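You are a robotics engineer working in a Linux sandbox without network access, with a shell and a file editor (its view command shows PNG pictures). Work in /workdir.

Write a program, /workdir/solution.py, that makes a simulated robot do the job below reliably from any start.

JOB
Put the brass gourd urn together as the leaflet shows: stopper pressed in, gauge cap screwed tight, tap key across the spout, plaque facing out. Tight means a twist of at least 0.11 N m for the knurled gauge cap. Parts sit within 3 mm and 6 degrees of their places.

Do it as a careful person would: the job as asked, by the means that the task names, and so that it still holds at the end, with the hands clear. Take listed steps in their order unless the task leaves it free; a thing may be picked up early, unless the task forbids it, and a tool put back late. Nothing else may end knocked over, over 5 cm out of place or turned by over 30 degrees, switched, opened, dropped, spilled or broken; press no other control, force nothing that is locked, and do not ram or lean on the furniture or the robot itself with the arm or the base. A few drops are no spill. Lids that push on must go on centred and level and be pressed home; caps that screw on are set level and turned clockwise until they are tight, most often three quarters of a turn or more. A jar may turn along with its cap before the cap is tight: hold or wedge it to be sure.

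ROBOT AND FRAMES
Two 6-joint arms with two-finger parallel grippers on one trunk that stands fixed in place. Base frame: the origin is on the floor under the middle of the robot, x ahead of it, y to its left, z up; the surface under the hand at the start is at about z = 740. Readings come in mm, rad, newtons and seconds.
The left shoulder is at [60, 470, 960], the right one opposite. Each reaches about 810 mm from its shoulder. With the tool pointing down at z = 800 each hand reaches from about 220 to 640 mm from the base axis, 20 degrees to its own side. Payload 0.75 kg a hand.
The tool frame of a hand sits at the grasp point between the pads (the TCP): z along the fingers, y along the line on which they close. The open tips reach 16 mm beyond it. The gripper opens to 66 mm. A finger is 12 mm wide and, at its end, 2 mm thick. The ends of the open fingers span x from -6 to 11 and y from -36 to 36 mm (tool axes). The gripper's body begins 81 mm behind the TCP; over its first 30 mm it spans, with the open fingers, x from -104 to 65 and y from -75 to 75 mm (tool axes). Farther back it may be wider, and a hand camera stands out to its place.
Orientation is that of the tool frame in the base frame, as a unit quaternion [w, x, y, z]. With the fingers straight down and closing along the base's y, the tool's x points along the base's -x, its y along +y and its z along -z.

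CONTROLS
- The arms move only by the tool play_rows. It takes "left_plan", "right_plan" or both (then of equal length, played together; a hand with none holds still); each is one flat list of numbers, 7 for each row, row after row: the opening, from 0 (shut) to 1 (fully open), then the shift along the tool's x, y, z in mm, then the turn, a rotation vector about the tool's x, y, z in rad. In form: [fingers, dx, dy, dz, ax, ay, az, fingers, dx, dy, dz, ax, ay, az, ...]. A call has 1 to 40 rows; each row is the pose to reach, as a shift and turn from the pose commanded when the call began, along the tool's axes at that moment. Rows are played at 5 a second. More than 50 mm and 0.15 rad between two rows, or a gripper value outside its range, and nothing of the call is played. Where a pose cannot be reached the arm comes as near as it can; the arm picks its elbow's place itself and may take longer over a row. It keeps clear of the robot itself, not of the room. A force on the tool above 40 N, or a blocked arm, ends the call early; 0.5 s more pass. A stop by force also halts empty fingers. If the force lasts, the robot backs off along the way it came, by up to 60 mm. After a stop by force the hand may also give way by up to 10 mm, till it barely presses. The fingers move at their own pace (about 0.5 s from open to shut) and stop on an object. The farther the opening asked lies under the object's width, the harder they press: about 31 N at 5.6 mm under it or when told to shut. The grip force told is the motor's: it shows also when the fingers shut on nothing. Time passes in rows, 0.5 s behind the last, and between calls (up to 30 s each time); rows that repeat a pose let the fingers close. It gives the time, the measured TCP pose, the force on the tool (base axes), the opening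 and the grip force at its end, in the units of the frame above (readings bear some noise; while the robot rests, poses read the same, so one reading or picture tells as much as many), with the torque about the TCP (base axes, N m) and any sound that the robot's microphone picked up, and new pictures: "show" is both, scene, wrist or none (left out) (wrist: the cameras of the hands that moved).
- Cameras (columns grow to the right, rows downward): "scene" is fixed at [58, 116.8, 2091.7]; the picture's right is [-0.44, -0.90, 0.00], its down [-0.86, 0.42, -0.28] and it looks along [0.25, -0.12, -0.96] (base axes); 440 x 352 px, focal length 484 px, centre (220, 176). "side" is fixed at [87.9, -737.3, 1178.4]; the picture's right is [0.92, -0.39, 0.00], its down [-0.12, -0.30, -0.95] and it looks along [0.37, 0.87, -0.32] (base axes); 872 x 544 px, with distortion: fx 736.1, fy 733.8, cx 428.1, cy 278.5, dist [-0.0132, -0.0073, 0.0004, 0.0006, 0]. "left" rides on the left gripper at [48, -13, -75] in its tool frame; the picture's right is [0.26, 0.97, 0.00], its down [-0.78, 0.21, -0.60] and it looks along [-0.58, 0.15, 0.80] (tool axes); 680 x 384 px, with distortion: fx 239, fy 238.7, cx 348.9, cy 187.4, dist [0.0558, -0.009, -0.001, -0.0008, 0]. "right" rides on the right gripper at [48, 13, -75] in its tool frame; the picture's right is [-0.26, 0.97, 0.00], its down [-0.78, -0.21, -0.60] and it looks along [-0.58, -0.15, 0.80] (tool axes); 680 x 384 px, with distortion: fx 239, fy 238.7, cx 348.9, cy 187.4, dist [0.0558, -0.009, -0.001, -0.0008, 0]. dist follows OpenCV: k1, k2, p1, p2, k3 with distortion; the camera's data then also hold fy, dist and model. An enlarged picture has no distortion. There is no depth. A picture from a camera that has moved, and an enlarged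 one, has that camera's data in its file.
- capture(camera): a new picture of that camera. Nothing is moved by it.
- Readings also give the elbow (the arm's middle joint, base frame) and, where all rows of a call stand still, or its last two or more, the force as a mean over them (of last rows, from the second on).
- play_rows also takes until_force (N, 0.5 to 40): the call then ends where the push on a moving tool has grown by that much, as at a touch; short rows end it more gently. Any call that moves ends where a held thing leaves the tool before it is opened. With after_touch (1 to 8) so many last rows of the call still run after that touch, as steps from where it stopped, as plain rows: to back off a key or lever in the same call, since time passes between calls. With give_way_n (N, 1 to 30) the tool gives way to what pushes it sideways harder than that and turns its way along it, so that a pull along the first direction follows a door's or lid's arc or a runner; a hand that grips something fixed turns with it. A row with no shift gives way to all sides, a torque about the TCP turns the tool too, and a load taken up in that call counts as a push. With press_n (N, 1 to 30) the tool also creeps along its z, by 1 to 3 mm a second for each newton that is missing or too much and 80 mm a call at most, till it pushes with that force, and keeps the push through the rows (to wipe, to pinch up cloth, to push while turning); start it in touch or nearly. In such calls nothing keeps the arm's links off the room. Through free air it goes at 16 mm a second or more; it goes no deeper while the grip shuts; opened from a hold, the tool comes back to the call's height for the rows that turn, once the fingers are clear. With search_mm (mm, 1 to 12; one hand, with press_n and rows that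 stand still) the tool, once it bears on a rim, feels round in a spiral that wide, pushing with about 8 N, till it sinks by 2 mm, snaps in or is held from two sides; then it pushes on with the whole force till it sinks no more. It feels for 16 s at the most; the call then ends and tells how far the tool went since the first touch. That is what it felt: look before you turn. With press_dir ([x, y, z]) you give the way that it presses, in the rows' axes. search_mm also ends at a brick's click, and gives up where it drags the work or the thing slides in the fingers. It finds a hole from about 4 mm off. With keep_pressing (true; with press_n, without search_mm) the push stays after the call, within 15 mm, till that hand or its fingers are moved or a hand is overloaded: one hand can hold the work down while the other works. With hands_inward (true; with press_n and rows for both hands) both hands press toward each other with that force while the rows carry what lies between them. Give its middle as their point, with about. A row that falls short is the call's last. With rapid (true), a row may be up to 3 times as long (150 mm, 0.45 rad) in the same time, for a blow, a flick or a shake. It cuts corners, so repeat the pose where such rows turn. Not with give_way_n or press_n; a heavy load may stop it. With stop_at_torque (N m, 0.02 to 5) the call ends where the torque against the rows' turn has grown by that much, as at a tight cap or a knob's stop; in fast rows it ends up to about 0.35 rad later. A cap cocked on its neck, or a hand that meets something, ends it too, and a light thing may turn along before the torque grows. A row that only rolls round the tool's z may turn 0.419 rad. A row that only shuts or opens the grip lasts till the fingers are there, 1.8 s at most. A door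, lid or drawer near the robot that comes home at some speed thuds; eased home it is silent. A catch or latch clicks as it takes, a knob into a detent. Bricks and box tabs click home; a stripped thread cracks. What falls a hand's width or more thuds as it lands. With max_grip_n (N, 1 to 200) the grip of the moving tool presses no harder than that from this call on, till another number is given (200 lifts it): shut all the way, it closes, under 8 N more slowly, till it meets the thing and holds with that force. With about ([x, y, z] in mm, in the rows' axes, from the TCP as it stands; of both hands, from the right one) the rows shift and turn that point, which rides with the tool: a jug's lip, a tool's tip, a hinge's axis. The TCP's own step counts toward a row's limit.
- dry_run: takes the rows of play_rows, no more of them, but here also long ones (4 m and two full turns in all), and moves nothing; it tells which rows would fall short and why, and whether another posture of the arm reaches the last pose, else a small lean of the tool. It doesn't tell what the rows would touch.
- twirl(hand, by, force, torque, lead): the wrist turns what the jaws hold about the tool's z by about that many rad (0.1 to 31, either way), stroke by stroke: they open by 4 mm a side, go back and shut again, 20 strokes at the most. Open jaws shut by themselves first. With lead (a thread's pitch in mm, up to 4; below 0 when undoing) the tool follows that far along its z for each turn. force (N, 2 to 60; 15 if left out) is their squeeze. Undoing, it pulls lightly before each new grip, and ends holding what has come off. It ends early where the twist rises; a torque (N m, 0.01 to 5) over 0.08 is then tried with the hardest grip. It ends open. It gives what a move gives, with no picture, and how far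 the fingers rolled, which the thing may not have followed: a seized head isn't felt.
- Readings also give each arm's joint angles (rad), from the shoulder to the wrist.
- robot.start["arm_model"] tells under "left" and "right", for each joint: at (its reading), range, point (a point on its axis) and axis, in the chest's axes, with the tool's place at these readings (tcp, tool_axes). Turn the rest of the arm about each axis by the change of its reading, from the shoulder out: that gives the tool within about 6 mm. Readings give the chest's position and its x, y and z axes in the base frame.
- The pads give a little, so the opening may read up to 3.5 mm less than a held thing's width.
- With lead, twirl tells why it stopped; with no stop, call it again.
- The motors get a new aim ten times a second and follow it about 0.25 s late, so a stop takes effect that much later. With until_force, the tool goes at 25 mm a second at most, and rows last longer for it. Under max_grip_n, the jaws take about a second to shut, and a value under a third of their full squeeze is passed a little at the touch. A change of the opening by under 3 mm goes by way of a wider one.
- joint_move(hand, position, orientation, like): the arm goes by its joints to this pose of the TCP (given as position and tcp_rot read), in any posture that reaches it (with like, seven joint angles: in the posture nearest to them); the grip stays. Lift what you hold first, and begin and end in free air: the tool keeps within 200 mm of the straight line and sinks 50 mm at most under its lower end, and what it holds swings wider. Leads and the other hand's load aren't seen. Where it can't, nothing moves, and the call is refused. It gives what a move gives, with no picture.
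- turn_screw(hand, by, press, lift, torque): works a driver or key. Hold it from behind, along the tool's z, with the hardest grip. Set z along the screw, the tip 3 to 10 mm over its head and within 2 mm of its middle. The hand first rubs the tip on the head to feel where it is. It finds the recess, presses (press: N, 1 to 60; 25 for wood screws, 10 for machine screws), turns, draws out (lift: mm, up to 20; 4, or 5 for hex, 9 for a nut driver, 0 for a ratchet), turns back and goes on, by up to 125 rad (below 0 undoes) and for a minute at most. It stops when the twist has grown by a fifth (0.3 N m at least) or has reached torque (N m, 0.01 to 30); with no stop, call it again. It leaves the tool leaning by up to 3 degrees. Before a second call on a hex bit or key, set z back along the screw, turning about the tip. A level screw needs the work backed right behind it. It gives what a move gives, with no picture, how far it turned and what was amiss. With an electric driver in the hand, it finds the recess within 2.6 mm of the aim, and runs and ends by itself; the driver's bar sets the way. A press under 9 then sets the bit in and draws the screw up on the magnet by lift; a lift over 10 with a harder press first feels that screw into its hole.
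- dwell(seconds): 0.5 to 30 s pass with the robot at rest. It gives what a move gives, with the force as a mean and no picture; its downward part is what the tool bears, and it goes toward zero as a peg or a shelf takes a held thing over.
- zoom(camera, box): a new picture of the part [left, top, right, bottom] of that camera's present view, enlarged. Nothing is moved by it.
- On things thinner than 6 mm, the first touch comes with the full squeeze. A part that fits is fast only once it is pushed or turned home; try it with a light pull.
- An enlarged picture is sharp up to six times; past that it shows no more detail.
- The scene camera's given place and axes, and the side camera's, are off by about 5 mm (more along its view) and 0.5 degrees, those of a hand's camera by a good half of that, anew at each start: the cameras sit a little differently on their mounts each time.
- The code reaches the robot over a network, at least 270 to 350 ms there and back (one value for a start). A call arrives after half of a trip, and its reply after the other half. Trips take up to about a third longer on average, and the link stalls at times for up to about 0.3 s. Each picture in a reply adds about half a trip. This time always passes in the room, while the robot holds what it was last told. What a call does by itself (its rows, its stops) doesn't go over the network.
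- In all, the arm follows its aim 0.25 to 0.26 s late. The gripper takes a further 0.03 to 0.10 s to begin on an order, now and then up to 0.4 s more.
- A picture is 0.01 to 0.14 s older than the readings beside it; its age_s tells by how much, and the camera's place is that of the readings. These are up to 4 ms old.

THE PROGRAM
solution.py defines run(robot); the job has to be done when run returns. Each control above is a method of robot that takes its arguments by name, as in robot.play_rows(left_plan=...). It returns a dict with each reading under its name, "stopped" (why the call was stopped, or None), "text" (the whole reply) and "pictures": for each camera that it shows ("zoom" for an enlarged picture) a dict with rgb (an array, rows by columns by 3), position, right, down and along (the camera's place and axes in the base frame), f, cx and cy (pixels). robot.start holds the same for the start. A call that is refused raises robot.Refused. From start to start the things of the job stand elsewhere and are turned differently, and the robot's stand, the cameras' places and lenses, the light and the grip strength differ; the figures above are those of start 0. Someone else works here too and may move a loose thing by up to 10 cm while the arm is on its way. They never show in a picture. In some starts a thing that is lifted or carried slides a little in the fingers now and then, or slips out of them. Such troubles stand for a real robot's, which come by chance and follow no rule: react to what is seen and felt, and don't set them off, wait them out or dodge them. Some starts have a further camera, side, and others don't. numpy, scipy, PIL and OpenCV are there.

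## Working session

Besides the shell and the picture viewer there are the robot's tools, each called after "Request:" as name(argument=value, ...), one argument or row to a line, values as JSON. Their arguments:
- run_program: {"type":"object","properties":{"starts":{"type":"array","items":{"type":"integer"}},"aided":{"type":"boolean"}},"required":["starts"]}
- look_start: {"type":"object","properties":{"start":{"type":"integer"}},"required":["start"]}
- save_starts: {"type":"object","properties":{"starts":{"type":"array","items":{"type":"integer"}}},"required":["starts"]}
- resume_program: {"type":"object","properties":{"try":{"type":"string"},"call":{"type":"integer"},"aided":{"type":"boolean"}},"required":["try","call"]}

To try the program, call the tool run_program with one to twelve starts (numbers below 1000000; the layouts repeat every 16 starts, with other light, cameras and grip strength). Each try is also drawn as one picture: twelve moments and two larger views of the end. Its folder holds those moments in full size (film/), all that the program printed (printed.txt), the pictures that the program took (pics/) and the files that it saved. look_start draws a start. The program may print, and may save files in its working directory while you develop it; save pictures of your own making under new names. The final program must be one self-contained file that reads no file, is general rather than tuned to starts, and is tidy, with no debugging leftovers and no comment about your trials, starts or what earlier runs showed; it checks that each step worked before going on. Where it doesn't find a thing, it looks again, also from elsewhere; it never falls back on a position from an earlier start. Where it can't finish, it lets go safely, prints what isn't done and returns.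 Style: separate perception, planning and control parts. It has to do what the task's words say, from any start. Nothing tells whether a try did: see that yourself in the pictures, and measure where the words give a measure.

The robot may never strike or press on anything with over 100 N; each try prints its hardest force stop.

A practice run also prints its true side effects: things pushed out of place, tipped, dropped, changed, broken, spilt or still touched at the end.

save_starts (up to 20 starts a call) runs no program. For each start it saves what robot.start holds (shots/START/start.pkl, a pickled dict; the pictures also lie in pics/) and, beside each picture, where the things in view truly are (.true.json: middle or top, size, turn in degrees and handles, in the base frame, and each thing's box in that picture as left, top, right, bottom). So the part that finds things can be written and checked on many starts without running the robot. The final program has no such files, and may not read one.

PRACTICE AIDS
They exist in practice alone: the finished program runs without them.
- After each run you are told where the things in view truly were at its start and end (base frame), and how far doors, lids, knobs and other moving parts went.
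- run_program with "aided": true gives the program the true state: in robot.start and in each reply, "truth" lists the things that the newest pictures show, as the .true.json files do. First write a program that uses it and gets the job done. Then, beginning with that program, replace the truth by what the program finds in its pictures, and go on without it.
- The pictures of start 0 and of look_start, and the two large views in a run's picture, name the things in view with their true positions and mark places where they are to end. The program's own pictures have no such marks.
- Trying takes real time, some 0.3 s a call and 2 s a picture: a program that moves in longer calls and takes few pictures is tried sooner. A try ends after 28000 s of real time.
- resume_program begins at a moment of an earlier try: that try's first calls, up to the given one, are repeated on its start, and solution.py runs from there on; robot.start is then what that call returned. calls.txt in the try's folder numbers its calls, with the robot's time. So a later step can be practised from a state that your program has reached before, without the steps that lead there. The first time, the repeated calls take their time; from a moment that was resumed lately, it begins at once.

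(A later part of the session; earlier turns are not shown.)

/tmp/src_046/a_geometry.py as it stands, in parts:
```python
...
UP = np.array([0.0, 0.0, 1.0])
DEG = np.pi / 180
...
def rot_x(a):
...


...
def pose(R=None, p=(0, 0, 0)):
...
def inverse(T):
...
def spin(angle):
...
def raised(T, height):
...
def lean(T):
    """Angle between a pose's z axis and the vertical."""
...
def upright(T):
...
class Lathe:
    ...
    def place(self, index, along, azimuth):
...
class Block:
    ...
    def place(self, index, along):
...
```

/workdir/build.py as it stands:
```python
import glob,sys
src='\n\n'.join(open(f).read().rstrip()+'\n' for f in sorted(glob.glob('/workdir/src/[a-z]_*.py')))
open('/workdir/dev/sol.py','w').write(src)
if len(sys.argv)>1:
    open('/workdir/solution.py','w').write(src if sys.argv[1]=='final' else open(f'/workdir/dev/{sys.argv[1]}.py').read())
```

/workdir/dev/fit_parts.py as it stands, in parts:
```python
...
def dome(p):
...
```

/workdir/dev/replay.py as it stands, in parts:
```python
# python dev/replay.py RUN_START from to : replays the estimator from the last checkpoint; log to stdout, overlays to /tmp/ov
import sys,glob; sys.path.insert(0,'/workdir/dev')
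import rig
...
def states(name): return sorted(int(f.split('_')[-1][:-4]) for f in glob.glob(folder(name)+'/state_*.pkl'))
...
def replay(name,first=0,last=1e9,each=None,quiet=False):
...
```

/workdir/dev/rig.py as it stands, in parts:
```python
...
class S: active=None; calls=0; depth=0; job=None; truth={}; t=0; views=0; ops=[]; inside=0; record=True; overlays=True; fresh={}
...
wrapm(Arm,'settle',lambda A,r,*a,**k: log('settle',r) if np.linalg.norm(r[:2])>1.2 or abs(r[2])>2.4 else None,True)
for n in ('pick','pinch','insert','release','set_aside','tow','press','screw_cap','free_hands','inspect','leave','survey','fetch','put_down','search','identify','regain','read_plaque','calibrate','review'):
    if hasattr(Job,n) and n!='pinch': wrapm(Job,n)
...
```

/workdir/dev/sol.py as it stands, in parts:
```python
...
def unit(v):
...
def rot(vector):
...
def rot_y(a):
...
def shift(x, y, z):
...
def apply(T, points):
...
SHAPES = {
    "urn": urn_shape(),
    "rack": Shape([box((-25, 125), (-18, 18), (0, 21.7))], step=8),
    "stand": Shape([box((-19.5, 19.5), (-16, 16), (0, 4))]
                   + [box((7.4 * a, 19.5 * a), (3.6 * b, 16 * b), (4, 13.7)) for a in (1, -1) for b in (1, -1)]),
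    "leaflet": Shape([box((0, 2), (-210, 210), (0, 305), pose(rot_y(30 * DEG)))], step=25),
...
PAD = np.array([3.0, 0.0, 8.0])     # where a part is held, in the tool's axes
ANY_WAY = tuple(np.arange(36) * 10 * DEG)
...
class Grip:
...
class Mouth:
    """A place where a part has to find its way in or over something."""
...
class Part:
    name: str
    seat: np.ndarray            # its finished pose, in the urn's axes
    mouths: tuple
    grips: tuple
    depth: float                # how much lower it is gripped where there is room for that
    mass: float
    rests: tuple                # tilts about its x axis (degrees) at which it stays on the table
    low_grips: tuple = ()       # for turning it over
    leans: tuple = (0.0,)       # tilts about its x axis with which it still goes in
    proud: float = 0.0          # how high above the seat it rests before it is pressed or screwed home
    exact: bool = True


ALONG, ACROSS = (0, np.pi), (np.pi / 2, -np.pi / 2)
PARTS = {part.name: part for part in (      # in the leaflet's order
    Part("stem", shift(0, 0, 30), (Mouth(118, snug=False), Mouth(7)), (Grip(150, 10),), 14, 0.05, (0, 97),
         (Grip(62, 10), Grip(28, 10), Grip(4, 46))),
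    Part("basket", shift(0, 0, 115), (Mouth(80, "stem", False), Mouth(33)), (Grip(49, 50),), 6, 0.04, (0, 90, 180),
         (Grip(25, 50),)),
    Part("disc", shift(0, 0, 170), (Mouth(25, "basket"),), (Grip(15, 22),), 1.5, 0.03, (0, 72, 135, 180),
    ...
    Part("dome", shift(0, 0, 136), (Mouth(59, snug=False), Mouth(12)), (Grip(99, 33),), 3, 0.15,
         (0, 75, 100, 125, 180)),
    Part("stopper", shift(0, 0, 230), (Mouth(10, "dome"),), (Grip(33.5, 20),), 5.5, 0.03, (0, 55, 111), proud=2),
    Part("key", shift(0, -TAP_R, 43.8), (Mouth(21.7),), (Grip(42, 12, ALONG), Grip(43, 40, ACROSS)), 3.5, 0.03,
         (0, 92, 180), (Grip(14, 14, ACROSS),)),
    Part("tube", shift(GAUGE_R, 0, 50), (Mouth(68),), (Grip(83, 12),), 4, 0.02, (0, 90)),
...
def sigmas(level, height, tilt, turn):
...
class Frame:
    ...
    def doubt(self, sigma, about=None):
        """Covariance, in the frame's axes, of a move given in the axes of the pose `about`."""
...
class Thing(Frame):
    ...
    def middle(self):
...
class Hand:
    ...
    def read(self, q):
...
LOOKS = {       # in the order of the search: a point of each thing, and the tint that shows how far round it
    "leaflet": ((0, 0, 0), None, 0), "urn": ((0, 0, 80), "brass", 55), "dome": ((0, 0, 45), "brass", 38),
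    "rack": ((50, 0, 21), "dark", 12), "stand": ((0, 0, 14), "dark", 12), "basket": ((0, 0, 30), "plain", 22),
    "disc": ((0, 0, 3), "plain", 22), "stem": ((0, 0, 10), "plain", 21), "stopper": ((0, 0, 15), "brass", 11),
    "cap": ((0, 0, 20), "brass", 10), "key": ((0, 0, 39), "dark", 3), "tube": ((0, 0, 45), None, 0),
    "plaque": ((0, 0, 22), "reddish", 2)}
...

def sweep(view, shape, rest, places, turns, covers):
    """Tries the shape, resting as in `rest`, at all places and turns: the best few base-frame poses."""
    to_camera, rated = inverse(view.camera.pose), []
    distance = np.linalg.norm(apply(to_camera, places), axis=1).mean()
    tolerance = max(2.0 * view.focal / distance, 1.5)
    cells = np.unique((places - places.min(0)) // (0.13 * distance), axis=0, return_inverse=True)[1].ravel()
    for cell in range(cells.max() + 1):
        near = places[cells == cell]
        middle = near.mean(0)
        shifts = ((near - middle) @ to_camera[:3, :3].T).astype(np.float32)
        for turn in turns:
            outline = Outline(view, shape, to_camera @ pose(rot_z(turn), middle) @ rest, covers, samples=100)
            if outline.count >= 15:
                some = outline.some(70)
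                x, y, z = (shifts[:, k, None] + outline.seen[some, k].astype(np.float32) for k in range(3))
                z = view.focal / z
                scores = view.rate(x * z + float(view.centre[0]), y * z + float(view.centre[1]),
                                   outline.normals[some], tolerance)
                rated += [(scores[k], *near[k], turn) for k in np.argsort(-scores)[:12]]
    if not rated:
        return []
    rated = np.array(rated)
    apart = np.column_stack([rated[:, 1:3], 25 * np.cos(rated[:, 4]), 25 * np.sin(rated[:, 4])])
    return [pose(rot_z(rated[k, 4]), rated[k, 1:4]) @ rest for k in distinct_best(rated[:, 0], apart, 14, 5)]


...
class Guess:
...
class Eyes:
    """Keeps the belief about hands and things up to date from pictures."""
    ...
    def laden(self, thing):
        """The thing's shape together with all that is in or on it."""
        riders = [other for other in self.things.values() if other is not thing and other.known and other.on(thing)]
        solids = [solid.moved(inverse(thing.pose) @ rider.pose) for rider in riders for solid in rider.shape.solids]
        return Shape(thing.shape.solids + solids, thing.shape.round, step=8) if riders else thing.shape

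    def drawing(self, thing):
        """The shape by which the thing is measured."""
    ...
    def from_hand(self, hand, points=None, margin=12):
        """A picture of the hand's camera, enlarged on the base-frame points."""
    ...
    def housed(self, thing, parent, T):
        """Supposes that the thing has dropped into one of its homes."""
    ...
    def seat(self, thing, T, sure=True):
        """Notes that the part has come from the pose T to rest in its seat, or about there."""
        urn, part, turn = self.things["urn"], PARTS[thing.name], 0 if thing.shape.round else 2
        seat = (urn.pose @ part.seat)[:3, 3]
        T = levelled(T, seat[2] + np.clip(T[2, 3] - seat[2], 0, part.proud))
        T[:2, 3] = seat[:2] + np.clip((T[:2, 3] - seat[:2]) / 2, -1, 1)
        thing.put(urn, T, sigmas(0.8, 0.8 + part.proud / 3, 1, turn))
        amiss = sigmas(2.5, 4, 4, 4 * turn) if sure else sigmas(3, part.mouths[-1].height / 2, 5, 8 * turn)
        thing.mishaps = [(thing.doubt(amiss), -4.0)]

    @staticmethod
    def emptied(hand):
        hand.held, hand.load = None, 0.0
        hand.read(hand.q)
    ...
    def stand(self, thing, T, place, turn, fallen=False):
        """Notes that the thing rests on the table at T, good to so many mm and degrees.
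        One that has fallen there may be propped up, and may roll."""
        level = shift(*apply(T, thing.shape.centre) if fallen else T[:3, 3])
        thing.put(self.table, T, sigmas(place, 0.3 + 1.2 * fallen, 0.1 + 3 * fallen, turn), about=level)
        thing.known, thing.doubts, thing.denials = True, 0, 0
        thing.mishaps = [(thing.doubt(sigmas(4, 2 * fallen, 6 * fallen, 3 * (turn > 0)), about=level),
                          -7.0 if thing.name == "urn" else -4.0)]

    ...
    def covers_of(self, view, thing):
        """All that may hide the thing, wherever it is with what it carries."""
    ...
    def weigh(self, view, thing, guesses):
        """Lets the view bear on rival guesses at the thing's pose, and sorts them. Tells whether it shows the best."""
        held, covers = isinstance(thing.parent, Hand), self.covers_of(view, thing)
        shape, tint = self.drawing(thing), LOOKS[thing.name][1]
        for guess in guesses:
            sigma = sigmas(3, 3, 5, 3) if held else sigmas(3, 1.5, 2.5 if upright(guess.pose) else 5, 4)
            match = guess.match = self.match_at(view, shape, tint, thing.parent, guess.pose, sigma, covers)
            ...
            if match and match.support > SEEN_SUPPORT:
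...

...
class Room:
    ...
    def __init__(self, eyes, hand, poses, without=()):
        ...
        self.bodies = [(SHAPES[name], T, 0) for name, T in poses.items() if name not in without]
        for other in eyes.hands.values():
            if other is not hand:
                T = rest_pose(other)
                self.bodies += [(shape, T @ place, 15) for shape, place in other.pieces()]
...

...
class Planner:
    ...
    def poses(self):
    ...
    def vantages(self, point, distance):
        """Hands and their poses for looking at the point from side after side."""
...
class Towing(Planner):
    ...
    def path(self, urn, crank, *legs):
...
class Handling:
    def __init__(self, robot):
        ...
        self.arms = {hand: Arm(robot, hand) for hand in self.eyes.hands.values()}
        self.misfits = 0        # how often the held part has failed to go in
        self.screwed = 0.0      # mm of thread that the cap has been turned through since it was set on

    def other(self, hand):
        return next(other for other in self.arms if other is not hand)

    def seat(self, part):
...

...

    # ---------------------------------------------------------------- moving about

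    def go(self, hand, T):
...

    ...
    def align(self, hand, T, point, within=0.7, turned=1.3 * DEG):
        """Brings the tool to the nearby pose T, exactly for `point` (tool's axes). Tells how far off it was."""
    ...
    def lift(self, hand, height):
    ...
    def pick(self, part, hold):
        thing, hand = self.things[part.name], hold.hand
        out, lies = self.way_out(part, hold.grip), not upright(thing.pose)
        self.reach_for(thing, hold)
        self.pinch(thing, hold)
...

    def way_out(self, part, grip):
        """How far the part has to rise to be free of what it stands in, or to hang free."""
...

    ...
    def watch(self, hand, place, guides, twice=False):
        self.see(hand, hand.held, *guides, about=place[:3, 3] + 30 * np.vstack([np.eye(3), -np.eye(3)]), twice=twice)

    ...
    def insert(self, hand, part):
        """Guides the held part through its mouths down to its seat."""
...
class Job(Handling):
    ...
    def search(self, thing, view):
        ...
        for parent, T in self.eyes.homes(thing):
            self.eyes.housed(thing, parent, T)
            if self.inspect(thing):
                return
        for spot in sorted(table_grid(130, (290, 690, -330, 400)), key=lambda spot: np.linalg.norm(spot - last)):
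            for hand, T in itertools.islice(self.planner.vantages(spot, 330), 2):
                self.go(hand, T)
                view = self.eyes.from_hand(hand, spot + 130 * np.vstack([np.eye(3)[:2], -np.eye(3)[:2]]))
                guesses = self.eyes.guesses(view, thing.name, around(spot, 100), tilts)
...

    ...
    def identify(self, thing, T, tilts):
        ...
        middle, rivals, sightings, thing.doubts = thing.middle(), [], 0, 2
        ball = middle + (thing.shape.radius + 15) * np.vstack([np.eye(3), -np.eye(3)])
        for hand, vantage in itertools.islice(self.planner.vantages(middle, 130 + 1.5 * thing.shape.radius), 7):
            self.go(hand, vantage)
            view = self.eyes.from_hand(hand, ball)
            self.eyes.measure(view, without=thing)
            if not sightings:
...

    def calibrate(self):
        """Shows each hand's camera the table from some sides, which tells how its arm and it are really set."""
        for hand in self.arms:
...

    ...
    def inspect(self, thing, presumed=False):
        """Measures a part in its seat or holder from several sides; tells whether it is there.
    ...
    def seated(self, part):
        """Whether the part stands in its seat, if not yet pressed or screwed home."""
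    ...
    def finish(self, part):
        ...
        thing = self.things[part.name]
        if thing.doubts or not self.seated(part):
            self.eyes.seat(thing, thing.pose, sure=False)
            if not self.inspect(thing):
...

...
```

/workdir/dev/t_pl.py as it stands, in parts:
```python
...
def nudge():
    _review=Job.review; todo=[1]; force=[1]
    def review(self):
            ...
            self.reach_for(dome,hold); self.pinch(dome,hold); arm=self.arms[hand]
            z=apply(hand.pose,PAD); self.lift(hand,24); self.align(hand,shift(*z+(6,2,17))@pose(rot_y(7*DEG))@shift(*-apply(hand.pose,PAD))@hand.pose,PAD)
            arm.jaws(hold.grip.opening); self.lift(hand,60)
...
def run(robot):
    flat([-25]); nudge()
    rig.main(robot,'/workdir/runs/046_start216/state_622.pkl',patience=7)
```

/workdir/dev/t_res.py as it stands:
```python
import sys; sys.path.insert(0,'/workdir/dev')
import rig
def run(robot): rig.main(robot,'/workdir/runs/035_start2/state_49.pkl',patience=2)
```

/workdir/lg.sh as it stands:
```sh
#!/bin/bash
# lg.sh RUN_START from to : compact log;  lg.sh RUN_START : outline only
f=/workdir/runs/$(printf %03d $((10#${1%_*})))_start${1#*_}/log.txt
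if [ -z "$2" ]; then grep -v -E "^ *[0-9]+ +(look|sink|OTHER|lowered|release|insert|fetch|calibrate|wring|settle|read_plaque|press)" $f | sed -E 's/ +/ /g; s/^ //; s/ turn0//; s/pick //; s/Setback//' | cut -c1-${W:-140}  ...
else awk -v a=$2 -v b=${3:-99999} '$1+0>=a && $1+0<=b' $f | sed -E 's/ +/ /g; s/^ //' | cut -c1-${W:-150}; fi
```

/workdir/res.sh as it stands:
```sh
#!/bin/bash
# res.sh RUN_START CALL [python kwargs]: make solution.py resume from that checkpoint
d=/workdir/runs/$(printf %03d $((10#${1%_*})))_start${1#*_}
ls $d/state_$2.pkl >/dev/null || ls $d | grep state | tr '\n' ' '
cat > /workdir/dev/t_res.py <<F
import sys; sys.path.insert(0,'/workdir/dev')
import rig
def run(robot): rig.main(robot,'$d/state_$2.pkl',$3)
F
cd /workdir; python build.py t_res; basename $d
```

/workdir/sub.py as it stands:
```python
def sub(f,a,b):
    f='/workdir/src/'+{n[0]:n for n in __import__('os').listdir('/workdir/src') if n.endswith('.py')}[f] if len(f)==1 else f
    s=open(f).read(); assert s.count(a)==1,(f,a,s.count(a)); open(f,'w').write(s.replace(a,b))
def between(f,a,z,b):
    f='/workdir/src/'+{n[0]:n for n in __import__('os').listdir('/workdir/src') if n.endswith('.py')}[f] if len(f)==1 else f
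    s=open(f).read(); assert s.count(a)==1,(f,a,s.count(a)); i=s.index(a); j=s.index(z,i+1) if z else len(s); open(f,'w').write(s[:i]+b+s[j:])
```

View /tmp/m.png

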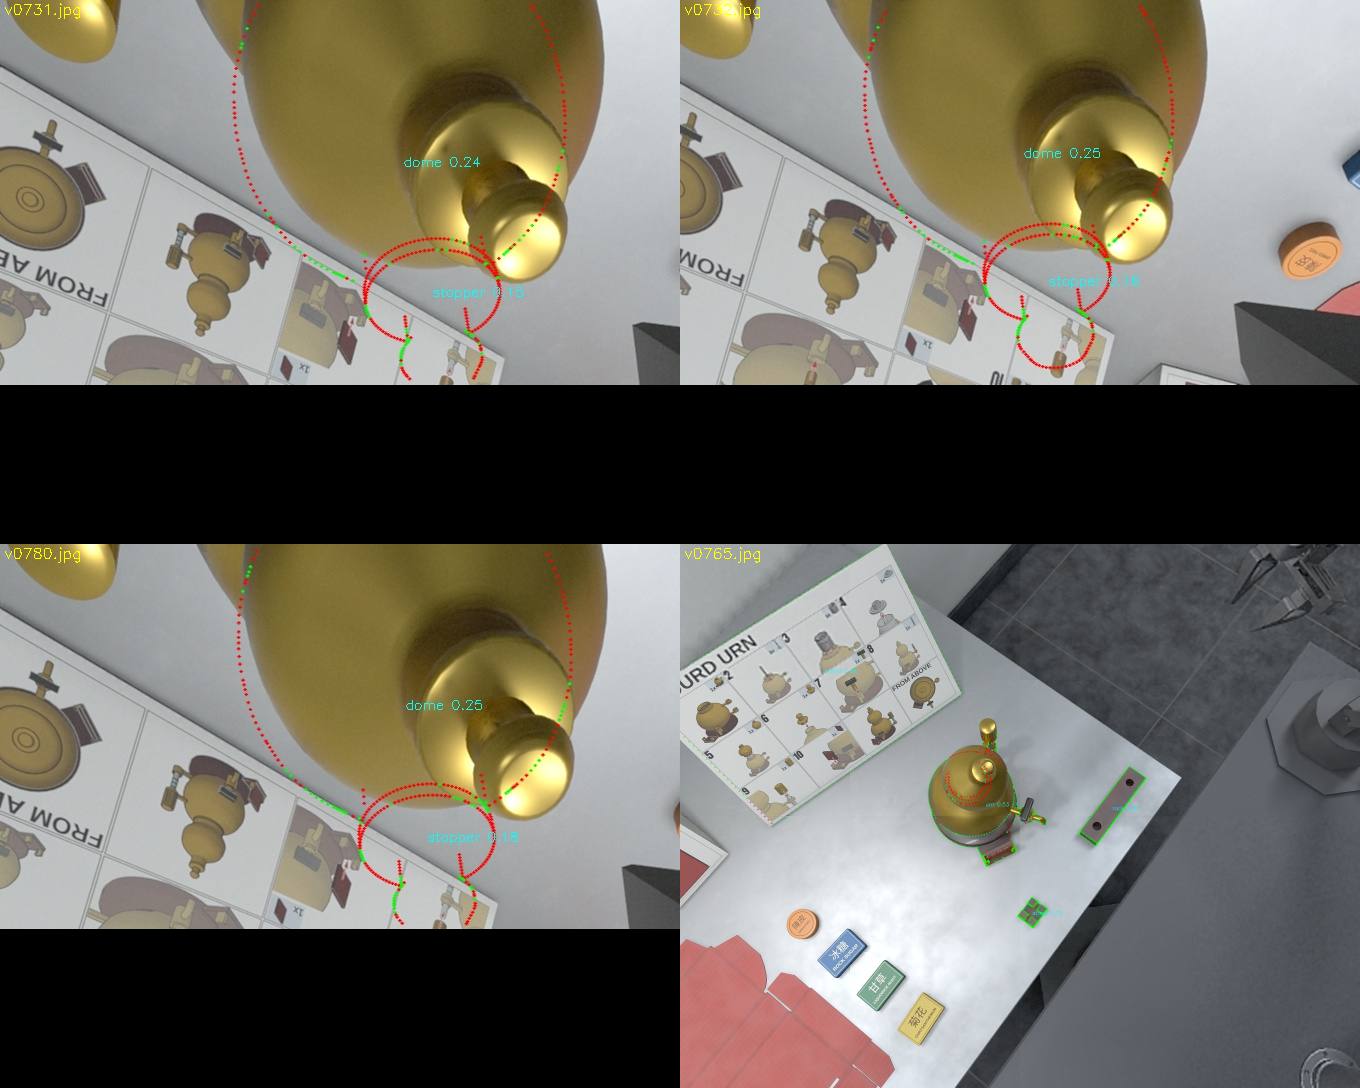

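```bash
cd /workdir; python - <<'E'
from sub import *
sub('b','''    exact: bool = True

''','''    askew: float = 0.0          # degrees by which it may well lean if it is left perched on its mouth
    exact: bool = True

''')
sub('b','''         (0, 75, 100, 125, 180)),
''','''         (0, 75, 100, 125, 180), askew=11),
''')
sub('b','''    Part("stopper", shift(0, 0, 230), (Mouth(10, "dome"),), (Grip(33.5, 20),), 5.5, 0.03, (0, 55, 111), proud=2),
''','''    Part("stopper", shift(0, 0, 230), (Mouth(10, "dome"),), (Grip(33.5, 20),), 5.5, 0.03, (0, 55, 111),
         proud=2, askew=11),
''')
sub('f','''        thing.mishaps = [(thing.doubt(amiss), -4.0)]

''','''        thing.mishaps = [(thing.doubt(amiss), -4.0)]
        if part.askew and not sure:
            thing.mishaps.append((thing.doubt(sigmas(3, 6, part.askew, 0)), -6.0))

''')
sub('g','''        for other in eyes.hands.values():
            if other is not hand:
''','''        if "urn" in poses:      # a missing part may be perched on its seat
            self.bodies += [(SHAPES[name], poses["urn"] @ part.seat, 30) for name, part in PARTS.items()
                            if name not in poses]
        for other in eyes.hands.values():
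            if other is not hand:
''')
E
python build.py; grep -n "Room(" src/*.py; cat > /tmp/g7.py <<'E'
import sys; sys.path.insert(0,'/workdir/dev')
from replay import *
print(states('49_216'))
S.overlays='/tmp/ov'
replay('49_216',722,738)
E
python /tmp/g7.py
```

```text
src/g_planning.py:134:        return Room(self.eyes, hand, self.poses(), [hand.held.name] if load else ()), Body(hand, hand.opening, load)
src/g_planning.py:179:            room = Room(self.eyes, hand, poses, [part.name])
src/g_planning.py:209:        room, tools = Room(self.eyes, hand, self.poses(), [part.name]), target @ ways @ held
src/g_planning.py:218:            room, body = Room(self.eyes, hand, poses, ["cap"]), bare_hand(hand, grip.opening)
src/g_planning.py:252:        rooms = {hand: Room(self.eyes, hand, self.poses(), [part.name]) for hand in self.eyes.hands.values()}
src/g_planning.py:419:            room, fitted = Room(self.eyes, hand, poses), Room(self.eyes, hand, poses, ["urn"])
src/g_planning.py:442:            room, body = Room(self.eyes, hold.hand, around_), bare_hand(hold.hand, hold.grip.opening)
[622, 625, 659, 678, 697, 750]
 726 look urn- dome.10 stopper.13 dH0.0
 727 look dome.11 stopper.08 dH0.0 seat[-0. -0. 0.][0 0] e[20.5 2.6 -5.]
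 731 look urn- dome.24 stopper.15 dH0.0
 732 look dome.25 stopper.16 dH0.0 seat[-0. -0. 0.][0 0] e[20.5 2.6 -5.]
 736 look urn- dome.27 cap.59 stopper.29 dH0.2
 737 look dome.46! cap.94 stopper.65 dH0.2 seat[-0.9 -5.8 7.8][-4 -17] e[-1.6 0.1 0.1]
```

```bash
cd /workdir; python - <<'E'
from sub import *
sub('b','''    askew: float = 0.0          # degrees by which it may well lean if it is left perched on its mouth
''','''    perches: tuple = ()         # tilts (degrees) at which it may be left askew on its last mouth
''')
sub('b','askew=11),\n    Part("stopper"','perches=(10, 20)),\n    Part("stopper"')
sub('b','proud=2, askew=11','proud=2, perches=(15, 30)')
sub('f','''        if part.askew and not sure:
            thing.mishaps.append((thing.doubt(sigmas(3, 6, part.askew, 0)), -6.0))
''','')
sub('f','''        held, covers = isinstance(thing.parent, Hand), self.covers_of(view, thing)
''','''        held, covers = thing.parent is not self.table, self.covers_of(view, thing)
''')
sub('j','''            self.eyes.housed(thing, parent, T)
            if self.inspect(thing):
                return
''','''            self.eyes.housed(thing, parent, T)
            if self.inspect(thing) or parent is self.urn and self.find_askew(PARTS[thing.name]):
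                return
''')
sub('j','''    def calibrate(self):
''','''    def find_askew(self, part):
        """Looks whether the missing part is perched on its mouth; tells whether it is."""
        thing, foot = self.things[part.name], raised(self.seat(part), 0.6 * part.mouths[-1].height)
        rivals = [Guess(foot @ spin(turn) @ pose(rot_x(tilt * DEG))) for tilt in part.perches for turn in ANY_WAY[::4]]
        thing.put(self.urn, foot, sigmas(3, 3, 5, 0))
        for hand, vantage in itertools.islice(self.planner.vantages(thing.middle(), 260), 3 if rivals else 0):
            self.go(hand, vantage)
            self.eyes.weigh(self.eyes.from_hand(hand, ball(thing.middle(), thing.shape.radius + 15)), thing, rivals)
        if rivals and rivals[0].rating > CONVINCING:
            thing.put(self.urn, rivals[0].pose, sigmas(2.5, 2.5, 3, 0))
            thing.known, thing.denials = True, 0
        return thing.known

    def calibrate(self):
''')
sub('j','''        ball = middle + (thing.shape.radius + 15) * np.vstack([np.eye(3), -np.eye(3)])
''','')
sub('j','''            view = self.eyes.from_hand(hand, ball)
''','''            view = self.eyes.from_hand(hand, ball(middle, thing.shape.radius + 15))
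''')
sub('j','''self.eyes.from_hand(hand, spot + 130 * np.vstack([np.eye(3)[:2], -np.eye(3)[:2]]))''','''self.eyes.from_hand(hand, ball(spot, (130, 130, 0)))''')
sub('i','''about=place[:3, 3] + 30 * np.vstack([np.eye(3), -np.eye(3)]), twice=twice)''','''about=ball(place[:3, 3], 30), twice=twice)''')
sub('f','''def sweep(''','''def ball(middle, radius):
    return middle + np.multiply(radius, np.vstack([np.eye(3), -np.eye(3)]))


def sweep(''')
sub('i','''        self.misfits = 0
        self.lift(hand, out + 18)
''','''        self.misfits = 0
        if askew:
            self.straighten(hand, part)
        self.lift(hand, out + 18)
''')
sub('i','''        out, lies = self.way_out(part, hold.grip), not upright(thing.pose)
''','''        out, lies = self.way_out(part, hold.grip), thing.parent is not self.urn and not upright(thing.pose)
        askew = thing.parent is self.urn and bool(part.perches) and lean(thing.pose) > 6 * DEG
''')
sub('i','''    def way_out(''','''    def straighten(self, hand, part):
        """Sets a part that was perched askew upright over its mouth, so that it drags nothing along as it rises."""
        thing, over = hand.held, raised(self.seat(part), part.mouths[-1].height + 4)
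        R = Rotation.align_vectors([UP], [thing.pose[:3, 2]])[0].as_matrix() @ thing.pose[:3, :3]
        self.lift(hand, 4)
        self.align(hand, pose(R, over[:3, 3]) @ inverse(thing.local), thing.local[:3, 3])

    def way_out(''')
E
sed -n 1,125p src/a_geometry.py
```

```text
"""Assembles the brass gourd urn with two arms, guided by their cameras."""
import copy
import heapq
import itertools
from dataclasses import dataclass, replace
from functools import cached_property, lru_cache, partial

import cv2
import numpy as np
from scipy.spatial import ConvexHull, cKDTree

# ======================================================================
# Geometry: poses are 4 x 4 matrices, lengths mm, angles rad
# ======================================================================

UP = np.array([0.0, 0.0, 1.0])
DEG = np.pi / 180
CREASE, RIM, DARK_LINE, BRIGHT_LINE = range(4)      # kinds of edges


def unit(v):
    v = np.asarray(v, float)
    return v / np.maximum(np.linalg.norm(v, axis=-1, keepdims=True), 1e-12)


def rot(vector):
    return cv2.Rodrigues(np.asarray(vector, float))[0]


def rot_vector(R):
    w = 0.5 * np.array([R[2, 1] - R[1, 2], R[0, 2] - R[2, 0], R[1, 0] - R[0, 1]])
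    sine, cosine = np.linalg.norm(w), 0.5 * (np.trace(R) - 1)
    if cosine < -0.99:
        return cv2.Rodrigues(np.ascontiguousarray(R))[0].ravel()
    return w if sine < 1e-9 else w * np.arctan2(sine, cosine) / sine


def rot_x(a):
    c, s = np.cos(a), np.sin(a)
    return np.array([[1, 0, 0], [0, c, -s], [0, s, c]])


def rot_y(a):
    c, s = np.cos(a), np.sin(a)
    return np.array([[c, 0, s], [0, 1, 0], [-s, 0, c]])


def rot_z(a):
    c, s = np.cos(a), np.sin(a)
    return np.array([[c, -s, 0], [s, c, 0], [0, 0, 1]])


def pose(R=None, p=(0, 0, 0)):
    T = np.eye(4)
    if R is not None:
        T[:3, :3] = R
    T[:3, 3] = p
    return T


def shift(x, y, z):
    return pose(None, (x, y, z))


def inverse(T):
    return pose(T[:3, :3].T, -T[:3, :3].T @ T[:3, 3])


def apply(T, points):
    return np.asarray(points, float) @ T[:3, :3].T + T[:3, 3]


def from_six(v):
    return pose(rot(v[3:]), v[:3])


def to_six(T):
    return np.concatenate([T[:3, 3], rot_vector(T[:3, :3])])


def adjoint(T):
    """Turns a small move in the pose's own axes into a twist of its parent's frame."""
    A = np.zeros((6, 6))
    A[:3, :3] = A[3:, 3:] = T[:3, :3]
    A[:3, 3:] = np.cross(T[:3, 3], T[:3, :3].T).T
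    return A


def spin(angle):
    return pose(rot_z(angle))


def raised(T, height):
    return shift(0, 0, height) @ T


def between(A, B, part):
    return pose(A[:3, :3] @ rot(part * rot_vector(A[:3, :3].T @ B[:3, :3])), A[:3, 3] + part * (B - A)[:3, 3])


def wrap(angle, period=2 * np.pi):
    return (angle + period / 2) % period - period / 2


def heading(T):
    return np.arctan2(T[1, 0], T[0, 0])


def lean(T):
    """Angle between a pose's z axis and the vertical."""
    return np.arccos(np.clip(T[2, 2], -1, 1))


def upright(T):
    return lean(T) < 15 * DEG


def spread(counts):
    """For items with these sample counts: each sample's item and its fraction along it."""
    item = np.repeat(np.arange(len(counts)), counts)
    first = np.repeat(np.cumsum(counts) - counts, counts)
    return item, (np.arange(len(item)) - first + 0.5) / counts[item]


class Lathe:
```

```bash
cd /workdir; python - <<'E'
from sub import *
sub('i','''        thing, over = hand.held, raised(self.seat(part), part.mouths[-1].height + 4)
        R = Rotation.align_vectors([UP], [thing.pose[:3, 2]])[0].as_matrix() @ thing.pose[:3, :3]
        self.lift(hand, 4)
        self.align(hand, pose(R, over[:3, 3]) @ inverse(thing.local), thing.local[:3, 3])
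''','''        thing, over = hand.held, apply(self.seat(part), (part.mouths[-1].height + 4) * UP)
        righted = rot(lean(thing.pose) * unit(np.cross(thing.pose[:3, 2], UP))) @ thing.pose[:3, :3]
        self.lift(hand, 4)
        self.align(hand, pose(righted, over) @ inverse(thing.local), thing.local[:3, 3])
''')
sub('i','''        out, lies = self.way_out(part, hold.grip), thing.parent is not self.urn and not upright(thing.pose)
        askew = thing.parent is self.urn and bool(part.perches) and lean(thing.pose) > 6 * DEG
''','''        out, askew = self.way_out(part, hold.grip), self.askew(part)
        lies = not (askew or upright(thing.pose))
''')
sub('i','''    # ---------------------------------------------------------------- moving about
''','''    def askew(self, part):
        """Whether the part is perched on its mouth."""
        thing = self.things[part.name]
        return bool(part.perches) and thing.parent is self.urn and lean(thing.pose) > 6 * DEG

    # ---------------------------------------------------------------- moving about
''')
sub('j','''        if thing.doubts or not self.seated(part):
            self.eyes.seat''','''        if thing.doubts or not (self.seated(part) or self.askew(part)):
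            self.eyes.seat''')
sub('j','''            thing.known, thing.denials = True, 0
        return thing.known
''','''            thing.known, thing.doubts, thing.denials = True, 0, 0
        return thing.known
''')
E
sed -i "s/'calibrate','review')/'calibrate','review','find_askew','straighten')/" dev/rig.py
python build.py; cat > /tmp/g7.py <<'E'
import sys; sys.path.insert(0,'/workdir/dev')
from replay import *
views=[]
_fh=Eyes.from_hand
def fh(E,hand,*a,**k):
    v=_fh(E,hand,*a,**k)
    if S.calls in (726,731,736):
        job=JOB[0]; part=PARTS['dome']; thing=E.things['dome']; foot=raised(E.things['urn'].pose@part.seat,7)
        if not views: views.extend(Guess(foot @ spin(turn) @ pose(rot_x(tilt * DEG))) for tilt in part.perches for turn in ANY_WAY[::4])
        o=rig.OUT; rig.OUT=sys.stdout; thing.known=False; E.weigh(v,thing,views); thing.known=True; rig.OUT=o
    return v
Eyes.from_hand=fh; JOB=[None]
replay('49_216',722,738,quiet=True)
E
python /tmp/g7.py; python build.py t_pl
```

```text
 726 weigh 0 s0.45 l19 h-174 | -3 s0.40 l20 h159 | -9 s0.30 l10 h-162 | -10 s0.28 l10 h-122 [462.7 -32.3 933.7] true ([459.0, -31.0, 933.0], 18)
 731 weigh 1 s0.47 l17 h-173 | -4 s0.44 l14 h160 | -7 s0.49 l12 h157 | -11 s0.43 l14 h154 [463.3 -33.1 933.8] true ([459.0, -31.0, 933.0], 18)
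 736 weigh 2 s0.46 l17 h-171 | -3 s0.46 l18 h-170 | -5 s0.47 l17 h-171 | -11 s0.46 l17 h-171 [462.7 -33.3 933.9] true ([459.0, -31.0, 933.0], 18)
```

```bash
cd /workdir; python - <<'E'
from sub import *
sub('f','''        shape, tint = self.drawing(thing), LOOKS[thing.name][1]
''','''        shape, tint = self.laden(thing), LOOKS[thing.name][1]
''')
sub('f','''step=8) if riders else thing.shape
''','''step=8) if riders else self.drawing(thing)
''')
E
python build.py; python /tmp/g7.py; grep -n "class Border" -A22 src/a_geometry.py; python build.py t_pl
```

```text
 726 weigh 13 s0.67 l18 h-174 | 2 s0.49 l18 h-180 | -8 s0.31 l20 h-121 | -9 s0.30 l10 h159 [463.1 -32.3 933.8] true ([459.0, -31.0, 933.0], 18)
 731 weigh 26 s0.66 l18 h-173 | 15 s0.66 l18 h-173 | -12 s0.40 l10 h159 | -15 s0.34 l20 h-121 [463.2 -33.1 933.8] true ([459.0, -31.0, 933.0], 18)
 736 weigh 39 s0.66 l18 h-174 | 28 s0.67 l18 h-174 | -8 s0.56 l17 h-170 | -18 s0.35 l10 h159 [462.9 -33.1 933.5] true ([459.0, -31.0, 933.0], 18)
281:class Border(Block):
282-    """A bright line printed through the given corners, on a face with that outward normal."""
283-
284-    def __init__(self, corners, normal):
285-        super().__init__(np.vstack([corners, np.subtract(corners, normal)]))
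286-        self.normal, self.printed = np.array(normal, float), np.maximum(self.a, self.b) < len(corners)
287-
288-    def pick(self, eye, step):
289-        sharp = step < 2.5 * unit(eye - self.centre) @ self.normal      # from afar it merges with the outline
290-        index, along = spread(np.where(self.printed & sharp, np.round(self.length / step), 0).astype(int))
291-        return (index, along), np.full(len(index), BRIGHT_LINE)
292-
293-
294-def box(xs, ys, zs, frame=None, rounded=0.0):
295-    corners = np.array(list(itertools.product(xs, ys, zs)), float)
296-    if rounded:
297-        out = np.sign(corners - corners.mean(0))
298-        ways = unit([w for w in itertools.product((0, 1), repeat=3) if any(w)])
299-        corners = np.concatenate([corners + rounded * out * (w - 1) for w in ways])
300-    return Block(corners, frame)
301-
302-
303-def rod(start, end, radius):
```

```bash
cd /workdir; sed -i 's/flat(\[-25\]); //' dev/t_pl.py; python build.py t_pl; tail -3 dev/t_pl.py
```

```text
def run(robot):
    nudge()
    rig.main(robot,'/workdir/runs/046_start216/state_622.pkl',patience=7)
```

Request:
resume_program(
  try="046_start216",
  call=622,
  aided=true,
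)

```text
start 216: the program ran to its end; ended at 1319 s after 152 calls; force stops 0; side effects: none; picture: runs/050_start216/film.png
truly, at the start (base frame, mm): brass gourd urn middle [438.0, -30.0, 814.0], turned -81.0 degrees; riser stem middle [538.0, 186.0, 822.0], turned -116.0 degrees; herb basket middle [454.0, 144.0, 767.0], turned -102.0 degrees; spreader disc middle [352.0, 189.0, 748.0], turned 34.0 degrees; brass dome middle [527.0, -231.0, 792.0], turned 90.0 degrees; tap key middle [284.0, -125.0, 767.0], turned -90.0 degrees; sight tube middle [284.0, -225.0, 789.0], turned 90.0 degrees; red tea plaque middle [284.0, 60.0, 766.0], turned -90.0 degrees; brass stopper middle [426.0, -233.0, 759.0], turned -50.0 degrees; knurled gauge cap middle [358.0, -192.0, 758.0], turned -170.0 degrees; yellow packet middle [324.0, 305.0, 749.0], turned -86.0 degrees; green packet middle [409.0, 305.0, 749.0], turned -90.0 degrees; blue packet middle [494.0, 305.0, 749.0], turned -94.0 degrees; orange tin middle [579.0, 310.0, 749.0], turned -90.0 degrees; red gift box right front ear middle [339.0, 404.0, 741.0], turned to -0.0 degrees (shut 90.0, open 0.0); red gift box right side middle [434.0, 404.0, 741.0], turned to 0.0 degrees (shut 90.0, open 0.0)
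truly, at the end (base frame, mm): brass gourd urn middle [455.0, -44.0, 814.0], turned -71.0 degrees; brass dome middle [480.0, -29.0, 928.0], turned 51.0 degrees; tap key middle [388.0, -61.0, 807.0], turned -71.0 degrees; sight tube middle [511.0, -120.0, 835.0], turned -176.0 degrees; red tea plaque middle [390.0, 14.0, 774.0], turned -116.0 degrees; brass stopper middle [480.0, -29.0, 990.0], turned -74.0 degrees; knurled gauge cap middle [512.0, -119.0, 869.0], turned -170.0 degrees; red gift box right front ear middle [339.0, 404.0, 741.0], turned to -0.0 degrees (shut 90.0, open 0.0); yellow packet middle [324.0, 305.0, 749.0], turned -86.0 degrees; red gift box front wall middle [341.0, 530.0, 741.0], turned to -0.0 degrees (shut 90.0, open 0.0); red gift box right side middle [434.0, 404.0, 741.0], turned to 0.0 degrees (shut 90.0, open 0.0); green packet middle [409.0, 305.0, 749.0], turned -90.0 degrees; red gift box middle [434.0, 530.0, 741.0], turned -90.0 degrees; blue packet middle [494.0, 305.0, 749.0], turned -94.0 degrees; red gift box right back ear middle [528.0, 404.0, 741.0], turned to 0.0 degrees (shut 90.0, open 0.0); red gift box back wall middle [528.0, 530.0, 741.0], turned to -0.0 degrees (shut 90.0, open 0.0)
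truly, parts that move: red gift box right front ear turns from 90 (shut) to 0 (open) degrees: -0 at the start, -0 to -0 on the way, -0 at the end; red gift box right side turns from 90 (shut) to 0 (open) degrees: 0 at the start, 0 to 0 on the way, 0 at the end; red gift box right back ear turns from 90 (shut) to 0 (open) degrees: 0 at the start, 0 to 0 on the way, 0 at the end; red gift box front wall turns from 90 (shut) to 0 (open) degrees: -0 at the start, -0 to -0 on the way, -0 at the end; red gift box back wall turns from 90 (shut) to 0 (open) degrees: -0 at the start, -0 to -0 on the way, -0 at the end
The urn is put together.
```

```bash
cd /workdir; W=170 ./lg.sh 50_216 640 9999 | grep -v -E "^[0-9]+ (OTHER|settle)" | cut -c1-150 | head -70
```

```text
640 look urn.64 plaque.85 dH0.7 seat[0.6 0.5 -0.1][-1 0 0] e[0.2 0.2 -1.7]
641 DONE plaque seat[0.6 0.5 -0.1][-1 0 0] e[0.2 0.2 -1.7]
641 INJECT dome askew 0.9650534289175103
646 look dome.79 stopper.68 dH0.9 seat[0. -0.1 0.2][0 0] e[-1.6 0.5 0.2]
650 look dome.77 stopper.67 dH0.1 seat[0. -0. 0.2][0 0] e[-1.6 0.5 0.2]
653 look dome.82 stopper.69 dH0.2 seat[0. -0. 0.2][0 0] e[-1.6 0.5 0.2]
656 look dome.82 cap.83 stopper.57 dH0.3 seat[0.1 -0. 0.2][0 0] e[-1.6 0.5 0.2]
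664 review
664 inspect dome
673 look urn- dome.80 stopper.70 dH0.5
674 look dome.81 stopper.69 dH0.0 seat[0.2 0.2 0.1][0 0] e[-0.5 0.5 0.1]
679 inspect key
686 look urn.67 dome.74 tube.82 plaque.83 key.86 dH0.4
687 look urn.57 plaque.94 key.86 dH0.1 seat[-0.3 0.2 -0.][-1 0 0] e[-1.1 0.5 -0.1]
692 INJECT false alarm
692 fetch dome
692 pick dome right q0.97 tilt28 turn0
696 look dome.82 stopper.64 dH0.5 seat[0.2 0.2 0.1][0 0] e[-0.6 0.5 0.1]
699 look dome.80 stopper.67 dH0.1 seat[0.2 0.2 0.1][0 0] e[-0.6 0.5 0.1]
701 look dome.81 cap.85 stopper.71 dH0.3 seat[0.2 0.3 0.1][0 0] e[-0.5 0.5 0.1]
704 look dome.70 stopper.57 dH0.1 seat[-0.3 2.1 78.1][1 -1] in[1 0 2] t27/-1 e[-1.1 0.6 0.1]
705 insert right dome
707 look urn- dome.76 stopper.55 dH0.1 seat[-0.1 0.5 82.5][0 0] in[1 0 2] t27/-1 e[-0.4 0.7 0.5]
711 look urn- dome.80 stopper.53 dH0.1 seat[1.1 -0.1 64.][0 1] in[1 0 2] t27/-1 e[-0.9 0.8 1.]
717 sink 9:-2.7 2:-3.7 -2:-3.7
718 look urn- dome.81 stopper.55 dH0.1 seat[0.4 0.6 50.3][0 1] in[1 0 2] t27/-1 e[-0.3 0.8 0.3]
719 lowered -4.0
722 sink 26:-3.7 15:-3.3 5:-2.9 -0:-3.3
723 look urn- dome.82 stopper.54 dH0.0 seat[1.5 -0.2 22.3][0 1] in[1 0 2] t27/-1 e[-1.6 0.6 0.3]
725 sink 4:-3.8 0:-3.7
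726 look urn- dome.83 stopper.52 dH0.0 seat[1.7 0. 17.8][0 1] in[1 0 2] t27/-1 e[-1.3 0.4 0.8]
727 lowered -0.2
728 look urn- dome.84 stopper.52 dH0.0 seat[1.5 -0.2 18.][0 1] in[1 0 2] t27/-1 e[-1.5 0.6 -0.]
733 sink 11:-3.0 6:-3.3 2:-3.4 0:-2.9
734 look urn- dome.83 stopper.53 dH0.0 seat[0.3 0.3 5.2][0 1] in[1 0 1] t27/-1 e[-1.6 0.7 0.2]
735 lowered -1.9
738 sink 8:-2.9 3:-2.0 3:-2.1 4:-2.4
739 look urn- dome.80 stopper.53 dH0.0 seat[-0.8 0.9 0.5][0 0] in[1 0 1] t27/-1 e[-1. 1.3 0.5]
740 lowered 0.4
740 release right
743 look urn- dome.70 stopper.74 dH0.9 seat[-0.3 -0.4 -0.][0 0] e[-1. 0.9 -0.]
744 DONE dome seat[-0.3 -0.3 0.1][0 0] e[-1.1 0.8 0.1]
744 review
744 inspect key
753 look urn.65 tube.80 plaque.84 key.85 dH0.5
754 look urn.57 plaque.94 key.86 dH0.1 seat[-0.3 0.2 -0.1][0 0 0] e[-1.1 0.5 -0.1]
759 inspect plaque
766 look urn.67 tube.84 plaque.84 key.85 dH0.8
767 look urn.64 plaque.86 key.89 dH0.3 seat[0.7 0.5 0.5][0 0 0] e[-0.3 0.4 -1.]
772 leave
774 end sim 1319.2 real 261 setbacks 0 left []
```

```bash
cd /workdir; python - <<'E'
s=open('/workdir/dev/t_pl.py').read()
a=s.index("z=apply(hand.pose,PAD); self.lift"); b=s.index("\n",a)
s=s[:a]+"foot=dome.pose[:3,3].copy(); H=hand.pose.copy(); self.lift(hand,24); self.align(hand,shift(*foot+(-5.5,0,15))@pose(rot_y(-9*DEG))@shift(*-foot)@H,apply(inverse(H),foot))"+s[b:]
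s=s.replace("force=[1]","force=[]")
open('/workdir/dev/t_pl.py','w').write(s)
E
python build.py t_pl
```

```text
(no output)
```

Request:
resume_program(
  try="046_start216",
  call=622,
  aided=true,
)

```text
start 216: the program ran to its end; ended at 1182 s after 74 calls; force stops 0; side effects: none; picture: runs/051_start216/film.png
truly, at the start (base frame, mm): brass gourd urn middle [438.0, -30.0, 814.0], turned -81.0 degrees; riser stem middle [538.0, 186.0, 822.0], turned -116.0 degrees; herb basket middle [454.0, 144.0, 767.0], turned -102.0 degrees; spreader disc middle [352.0, 189.0, 748.0], turned 34.0 degrees; brass dome middle [527.0, -231.0, 792.0], turned 90.0 degrees; tap key middle [284.0, -125.0, 767.0], turned -90.0 degrees; sight tube middle [284.0, -225.0, 789.0], turned 90.0 degrees; red tea plaque middle [284.0, 60.0, 766.0], turned -90.0 degrees; brass stopper middle [426.0, -233.0, 759.0], turned -50.0 degrees; knurled gauge cap middle [358.0, -192.0, 758.0], turned -170.0 degrees; yellow packet middle [324.0, 305.0, 749.0], turned -86.0 degrees; green packet middle [409.0, 305.0, 749.0], turned -90.0 degrees; blue packet middle [494.0, 305.0, 749.0], turned -94.0 degrees; orange tin middle [579.0, 310.0, 749.0], turned -90.0 degrees; red gift box right front ear middle [339.0, 404.0, 741.0], turned to -0.0 degrees (shut 90.0, open 0.0); red gift box right side middle [434.0, 404.0, 741.0], turned to 0.0 degrees (shut 90.0, open 0.0)
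truly, at the end (base frame, mm): brass gourd urn middle [455.0, -44.0, 814.0], turned -71.0 degrees; brass dome middle [481.0, -29.0, 928.0], turned 32.0 degrees; tap key middle [388.0, -61.0, 807.0], turned -71.0 degrees; sight tube middle [511.0, -120.0, 835.0], turned -176.0 degrees; red tea plaque middle [390.0, 14.0, 774.0], turned -116.0 degrees; brass stopper middle [481.0, -29.0, 990.0], turned -93.0 degrees; knurled gauge cap middle [512.0, -119.0, 869.0], turned -170.0 degrees; red gift box right front ear middle [339.0, 404.0, 741.0], turned to -0.0 degrees (shut 90.0, open 0.0); yellow packet middle [324.0, 305.0, 749.0], turned -86.0 degrees; red gift box front wall middle [341.0, 530.0, 741.0], turned to -0.0 degrees (shut 90.0, open 0.0); red gift box right side middle [434.0, 404.0, 741.0], turned to 0.0 degrees (shut 90.0, open 0.0); green packet middle [409.0, 305.0, 749.0], turned -90.0 degrees; red gift box middle [434.0, 530.0, 741.0], turned -90.0 degrees; blue packet middle [494.0, 305.0, 749.0], turned -94.0 degrees; red gift box right back ear middle [528.0, 404.0, 741.0], turned to 0.0 degrees (shut 90.0, open 0.0); red gift box back wall middle [528.0, 530.0, 741.0], turned to -0.0 degrees (shut 90.0, open 0.0)
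truly, parts that move: red gift box right front ear turns from 90 (shut) to 0 (open) degrees: -0 at the start, -0 to -0 on the way, -0 at the end; red gift box right side turns from 90 (shut) to 0 (open) degrees: 0 at the start, 0 to 0 on the way, 0 at the end; red gift box right back ear turns from 90 (shut) to 0 (open) degrees: 0 at the start, 0 to 0 on the way, 0 at the end; red gift box front wall turns from 90 (shut) to 0 (open) degrees: -0 at the start, -0 to -0 on the way, -0 at the end; red gift box back wall turns from 90 (shut) to 0 (open) degrees: -0 at the start, -0 to -0 on the way, -0 at the end
The urn is put together.
```

```bash
cd /workdir; ./res.sh 49_216 750 patience=4; sed -n '748,752p' runs/049_start216/calls.txt; wc -l runs/049_start216/calls.txt
```

```text
049_start216
748 1280.9 s play_rows
749 1281.2 s zoom
750 1281.9 s zoom
751 1288.7 s play_rows
752 1289.8 s joint_move
972 runs/049_start216/calls.txt
```

Request:
resume_program(
  try="049_start216",
  call=750,
  aided=true,
)

```text
start 216: the program ran to its end; ended at 1579 s after 162 calls; force stops 0; side effects: none; picture: runs/052_start216/film.png
truly, at the start (base frame, mm): brass gourd urn middle [438.0, -30.0, 814.0], turned -81.0 degrees; riser stem middle [538.0, 186.0, 822.0], turned -116.0 degrees; herb basket middle [454.0, 144.0, 767.0], turned -102.0 degrees; spreader disc middle [352.0, 189.0, 748.0], turned 34.0 degrees; brass dome middle [527.0, -231.0, 792.0], turned 90.0 degrees; tap key middle [284.0, -125.0, 767.0], turned -90.0 degrees; sight tube middle [284.0, -225.0, 789.0], turned 90.0 degrees; red tea plaque middle [284.0, 60.0, 766.0], turned -90.0 degrees; brass stopper middle [426.0, -233.0, 759.0], turned -50.0 degrees; knurled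 gauge cap middle [358.0, -192.0, 758.0], turned -170.0 degrees; yellow packet middle [324.0, 305.0, 749.0], turned -86.0 degrees; green packet middle [409.0, 305.0, 749.0], turned -90.0 degrees; blue packet middle [494.0, 305.0, 749.0], turned -94.0 degrees; orange tin middle [579.0, 310.0, 749.0], turned -90.0 degrees; red gift box right front ear middle [339.0, 404.0, 741.0], turned to -0.0 degrees (shut 90.0, open 0.0); red gift box right side middle [434.0, 404.0, 741.0], turned to 0.0 degrees (shut 90.0, open 0.0)
truly, at the end (base frame, mm): brass gourd urn middle [455.0, -44.0, 814.0], turned -71.0 degrees; brass dome middle [480.0, -29.0, 928.0], turned 138.0 degrees; tap key middle [388.0, -61.0, 807.0], turned -71.0 degrees; sight tube middle [511.0, -120.0, 835.0], turned -176.0 degrees; red tea plaque middle [390.0, 14.0, 774.0], turned -116.0 degrees; brass stopper middle [480.0, -29.0, 991.0], turned 16.0 degrees; knurled gauge cap middle [512.0, -119.0, 869.0], turned -170.0 degrees; red gift box right front ear middle [339.0, 404.0, 741.0], turned to -0.0 degrees (shut 90.0, open 0.0); yellow packet middle [324.0, 305.0, 749.0], turned -86.0 degrees; red gift box front wall middle [341.0, 530.0, 741.0], turned to -0.0 degrees (shut 90.0, open 0.0); red gift box right side middle [434.0, 404.0, 741.0], turned to 0.0 degrees (shut 90.0, open 0.0); green packet middle [409.0, 305.0, 749.0], turned -90.0 degrees; red gift box middle [434.0, 530.0, 741.0], turned -90.0 degrees; blue packet middle [494.0, 305.0, 749.0], turned -94.0 degrees; red gift box right back ear middle [528.0, 404.0, 741.0], turned to 0.0 degrees (shut 90.0, open 0.0); red gift box back wall middle [528.0, 530.0, 741.0], turned to -0.0 degrees (shut 90.0, open 0.0)
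truly, parts that move: red gift box right front ear turns from 90 (shut) to 0 (open) degrees: -0 at the start, -0 to -0 on the way, -0 at the end; red gift box right side turns from 90 (shut) to 0 (open) degrees: 0 at the start, 0 to 0 on the way, 0 at the end; red gift box right back ear turns from 90 (shut) to 0 (open) degrees: 0 at the start, 0 to 0 on the way, 0 at the end; red gift box right lid wing turns from 90 (shut) to 0 (open) degrees: 0 at the start, 0 to 0 on the way, 0 at the end; red gift box front wall turns from 90 (shut) to 0 (open) degrees: -0 at the start, -0 to -0 on the way, -0 at the end; red gift box back wall turns from 90 (shut) to 0 (open) degrees: -0 at the start, -0 to -0 on the way, -0 at the end; red gift box inner wall turns from 90 (shut) to 0 (open) degrees: -0 at the start, -0 to -0 on the way, -0 at the end; red gift box wall top turns from 90 (shut) to 0 (open) degrees: -0 at the start, -0 to -0 on the way, -0 at the end
The urn is put together.
```

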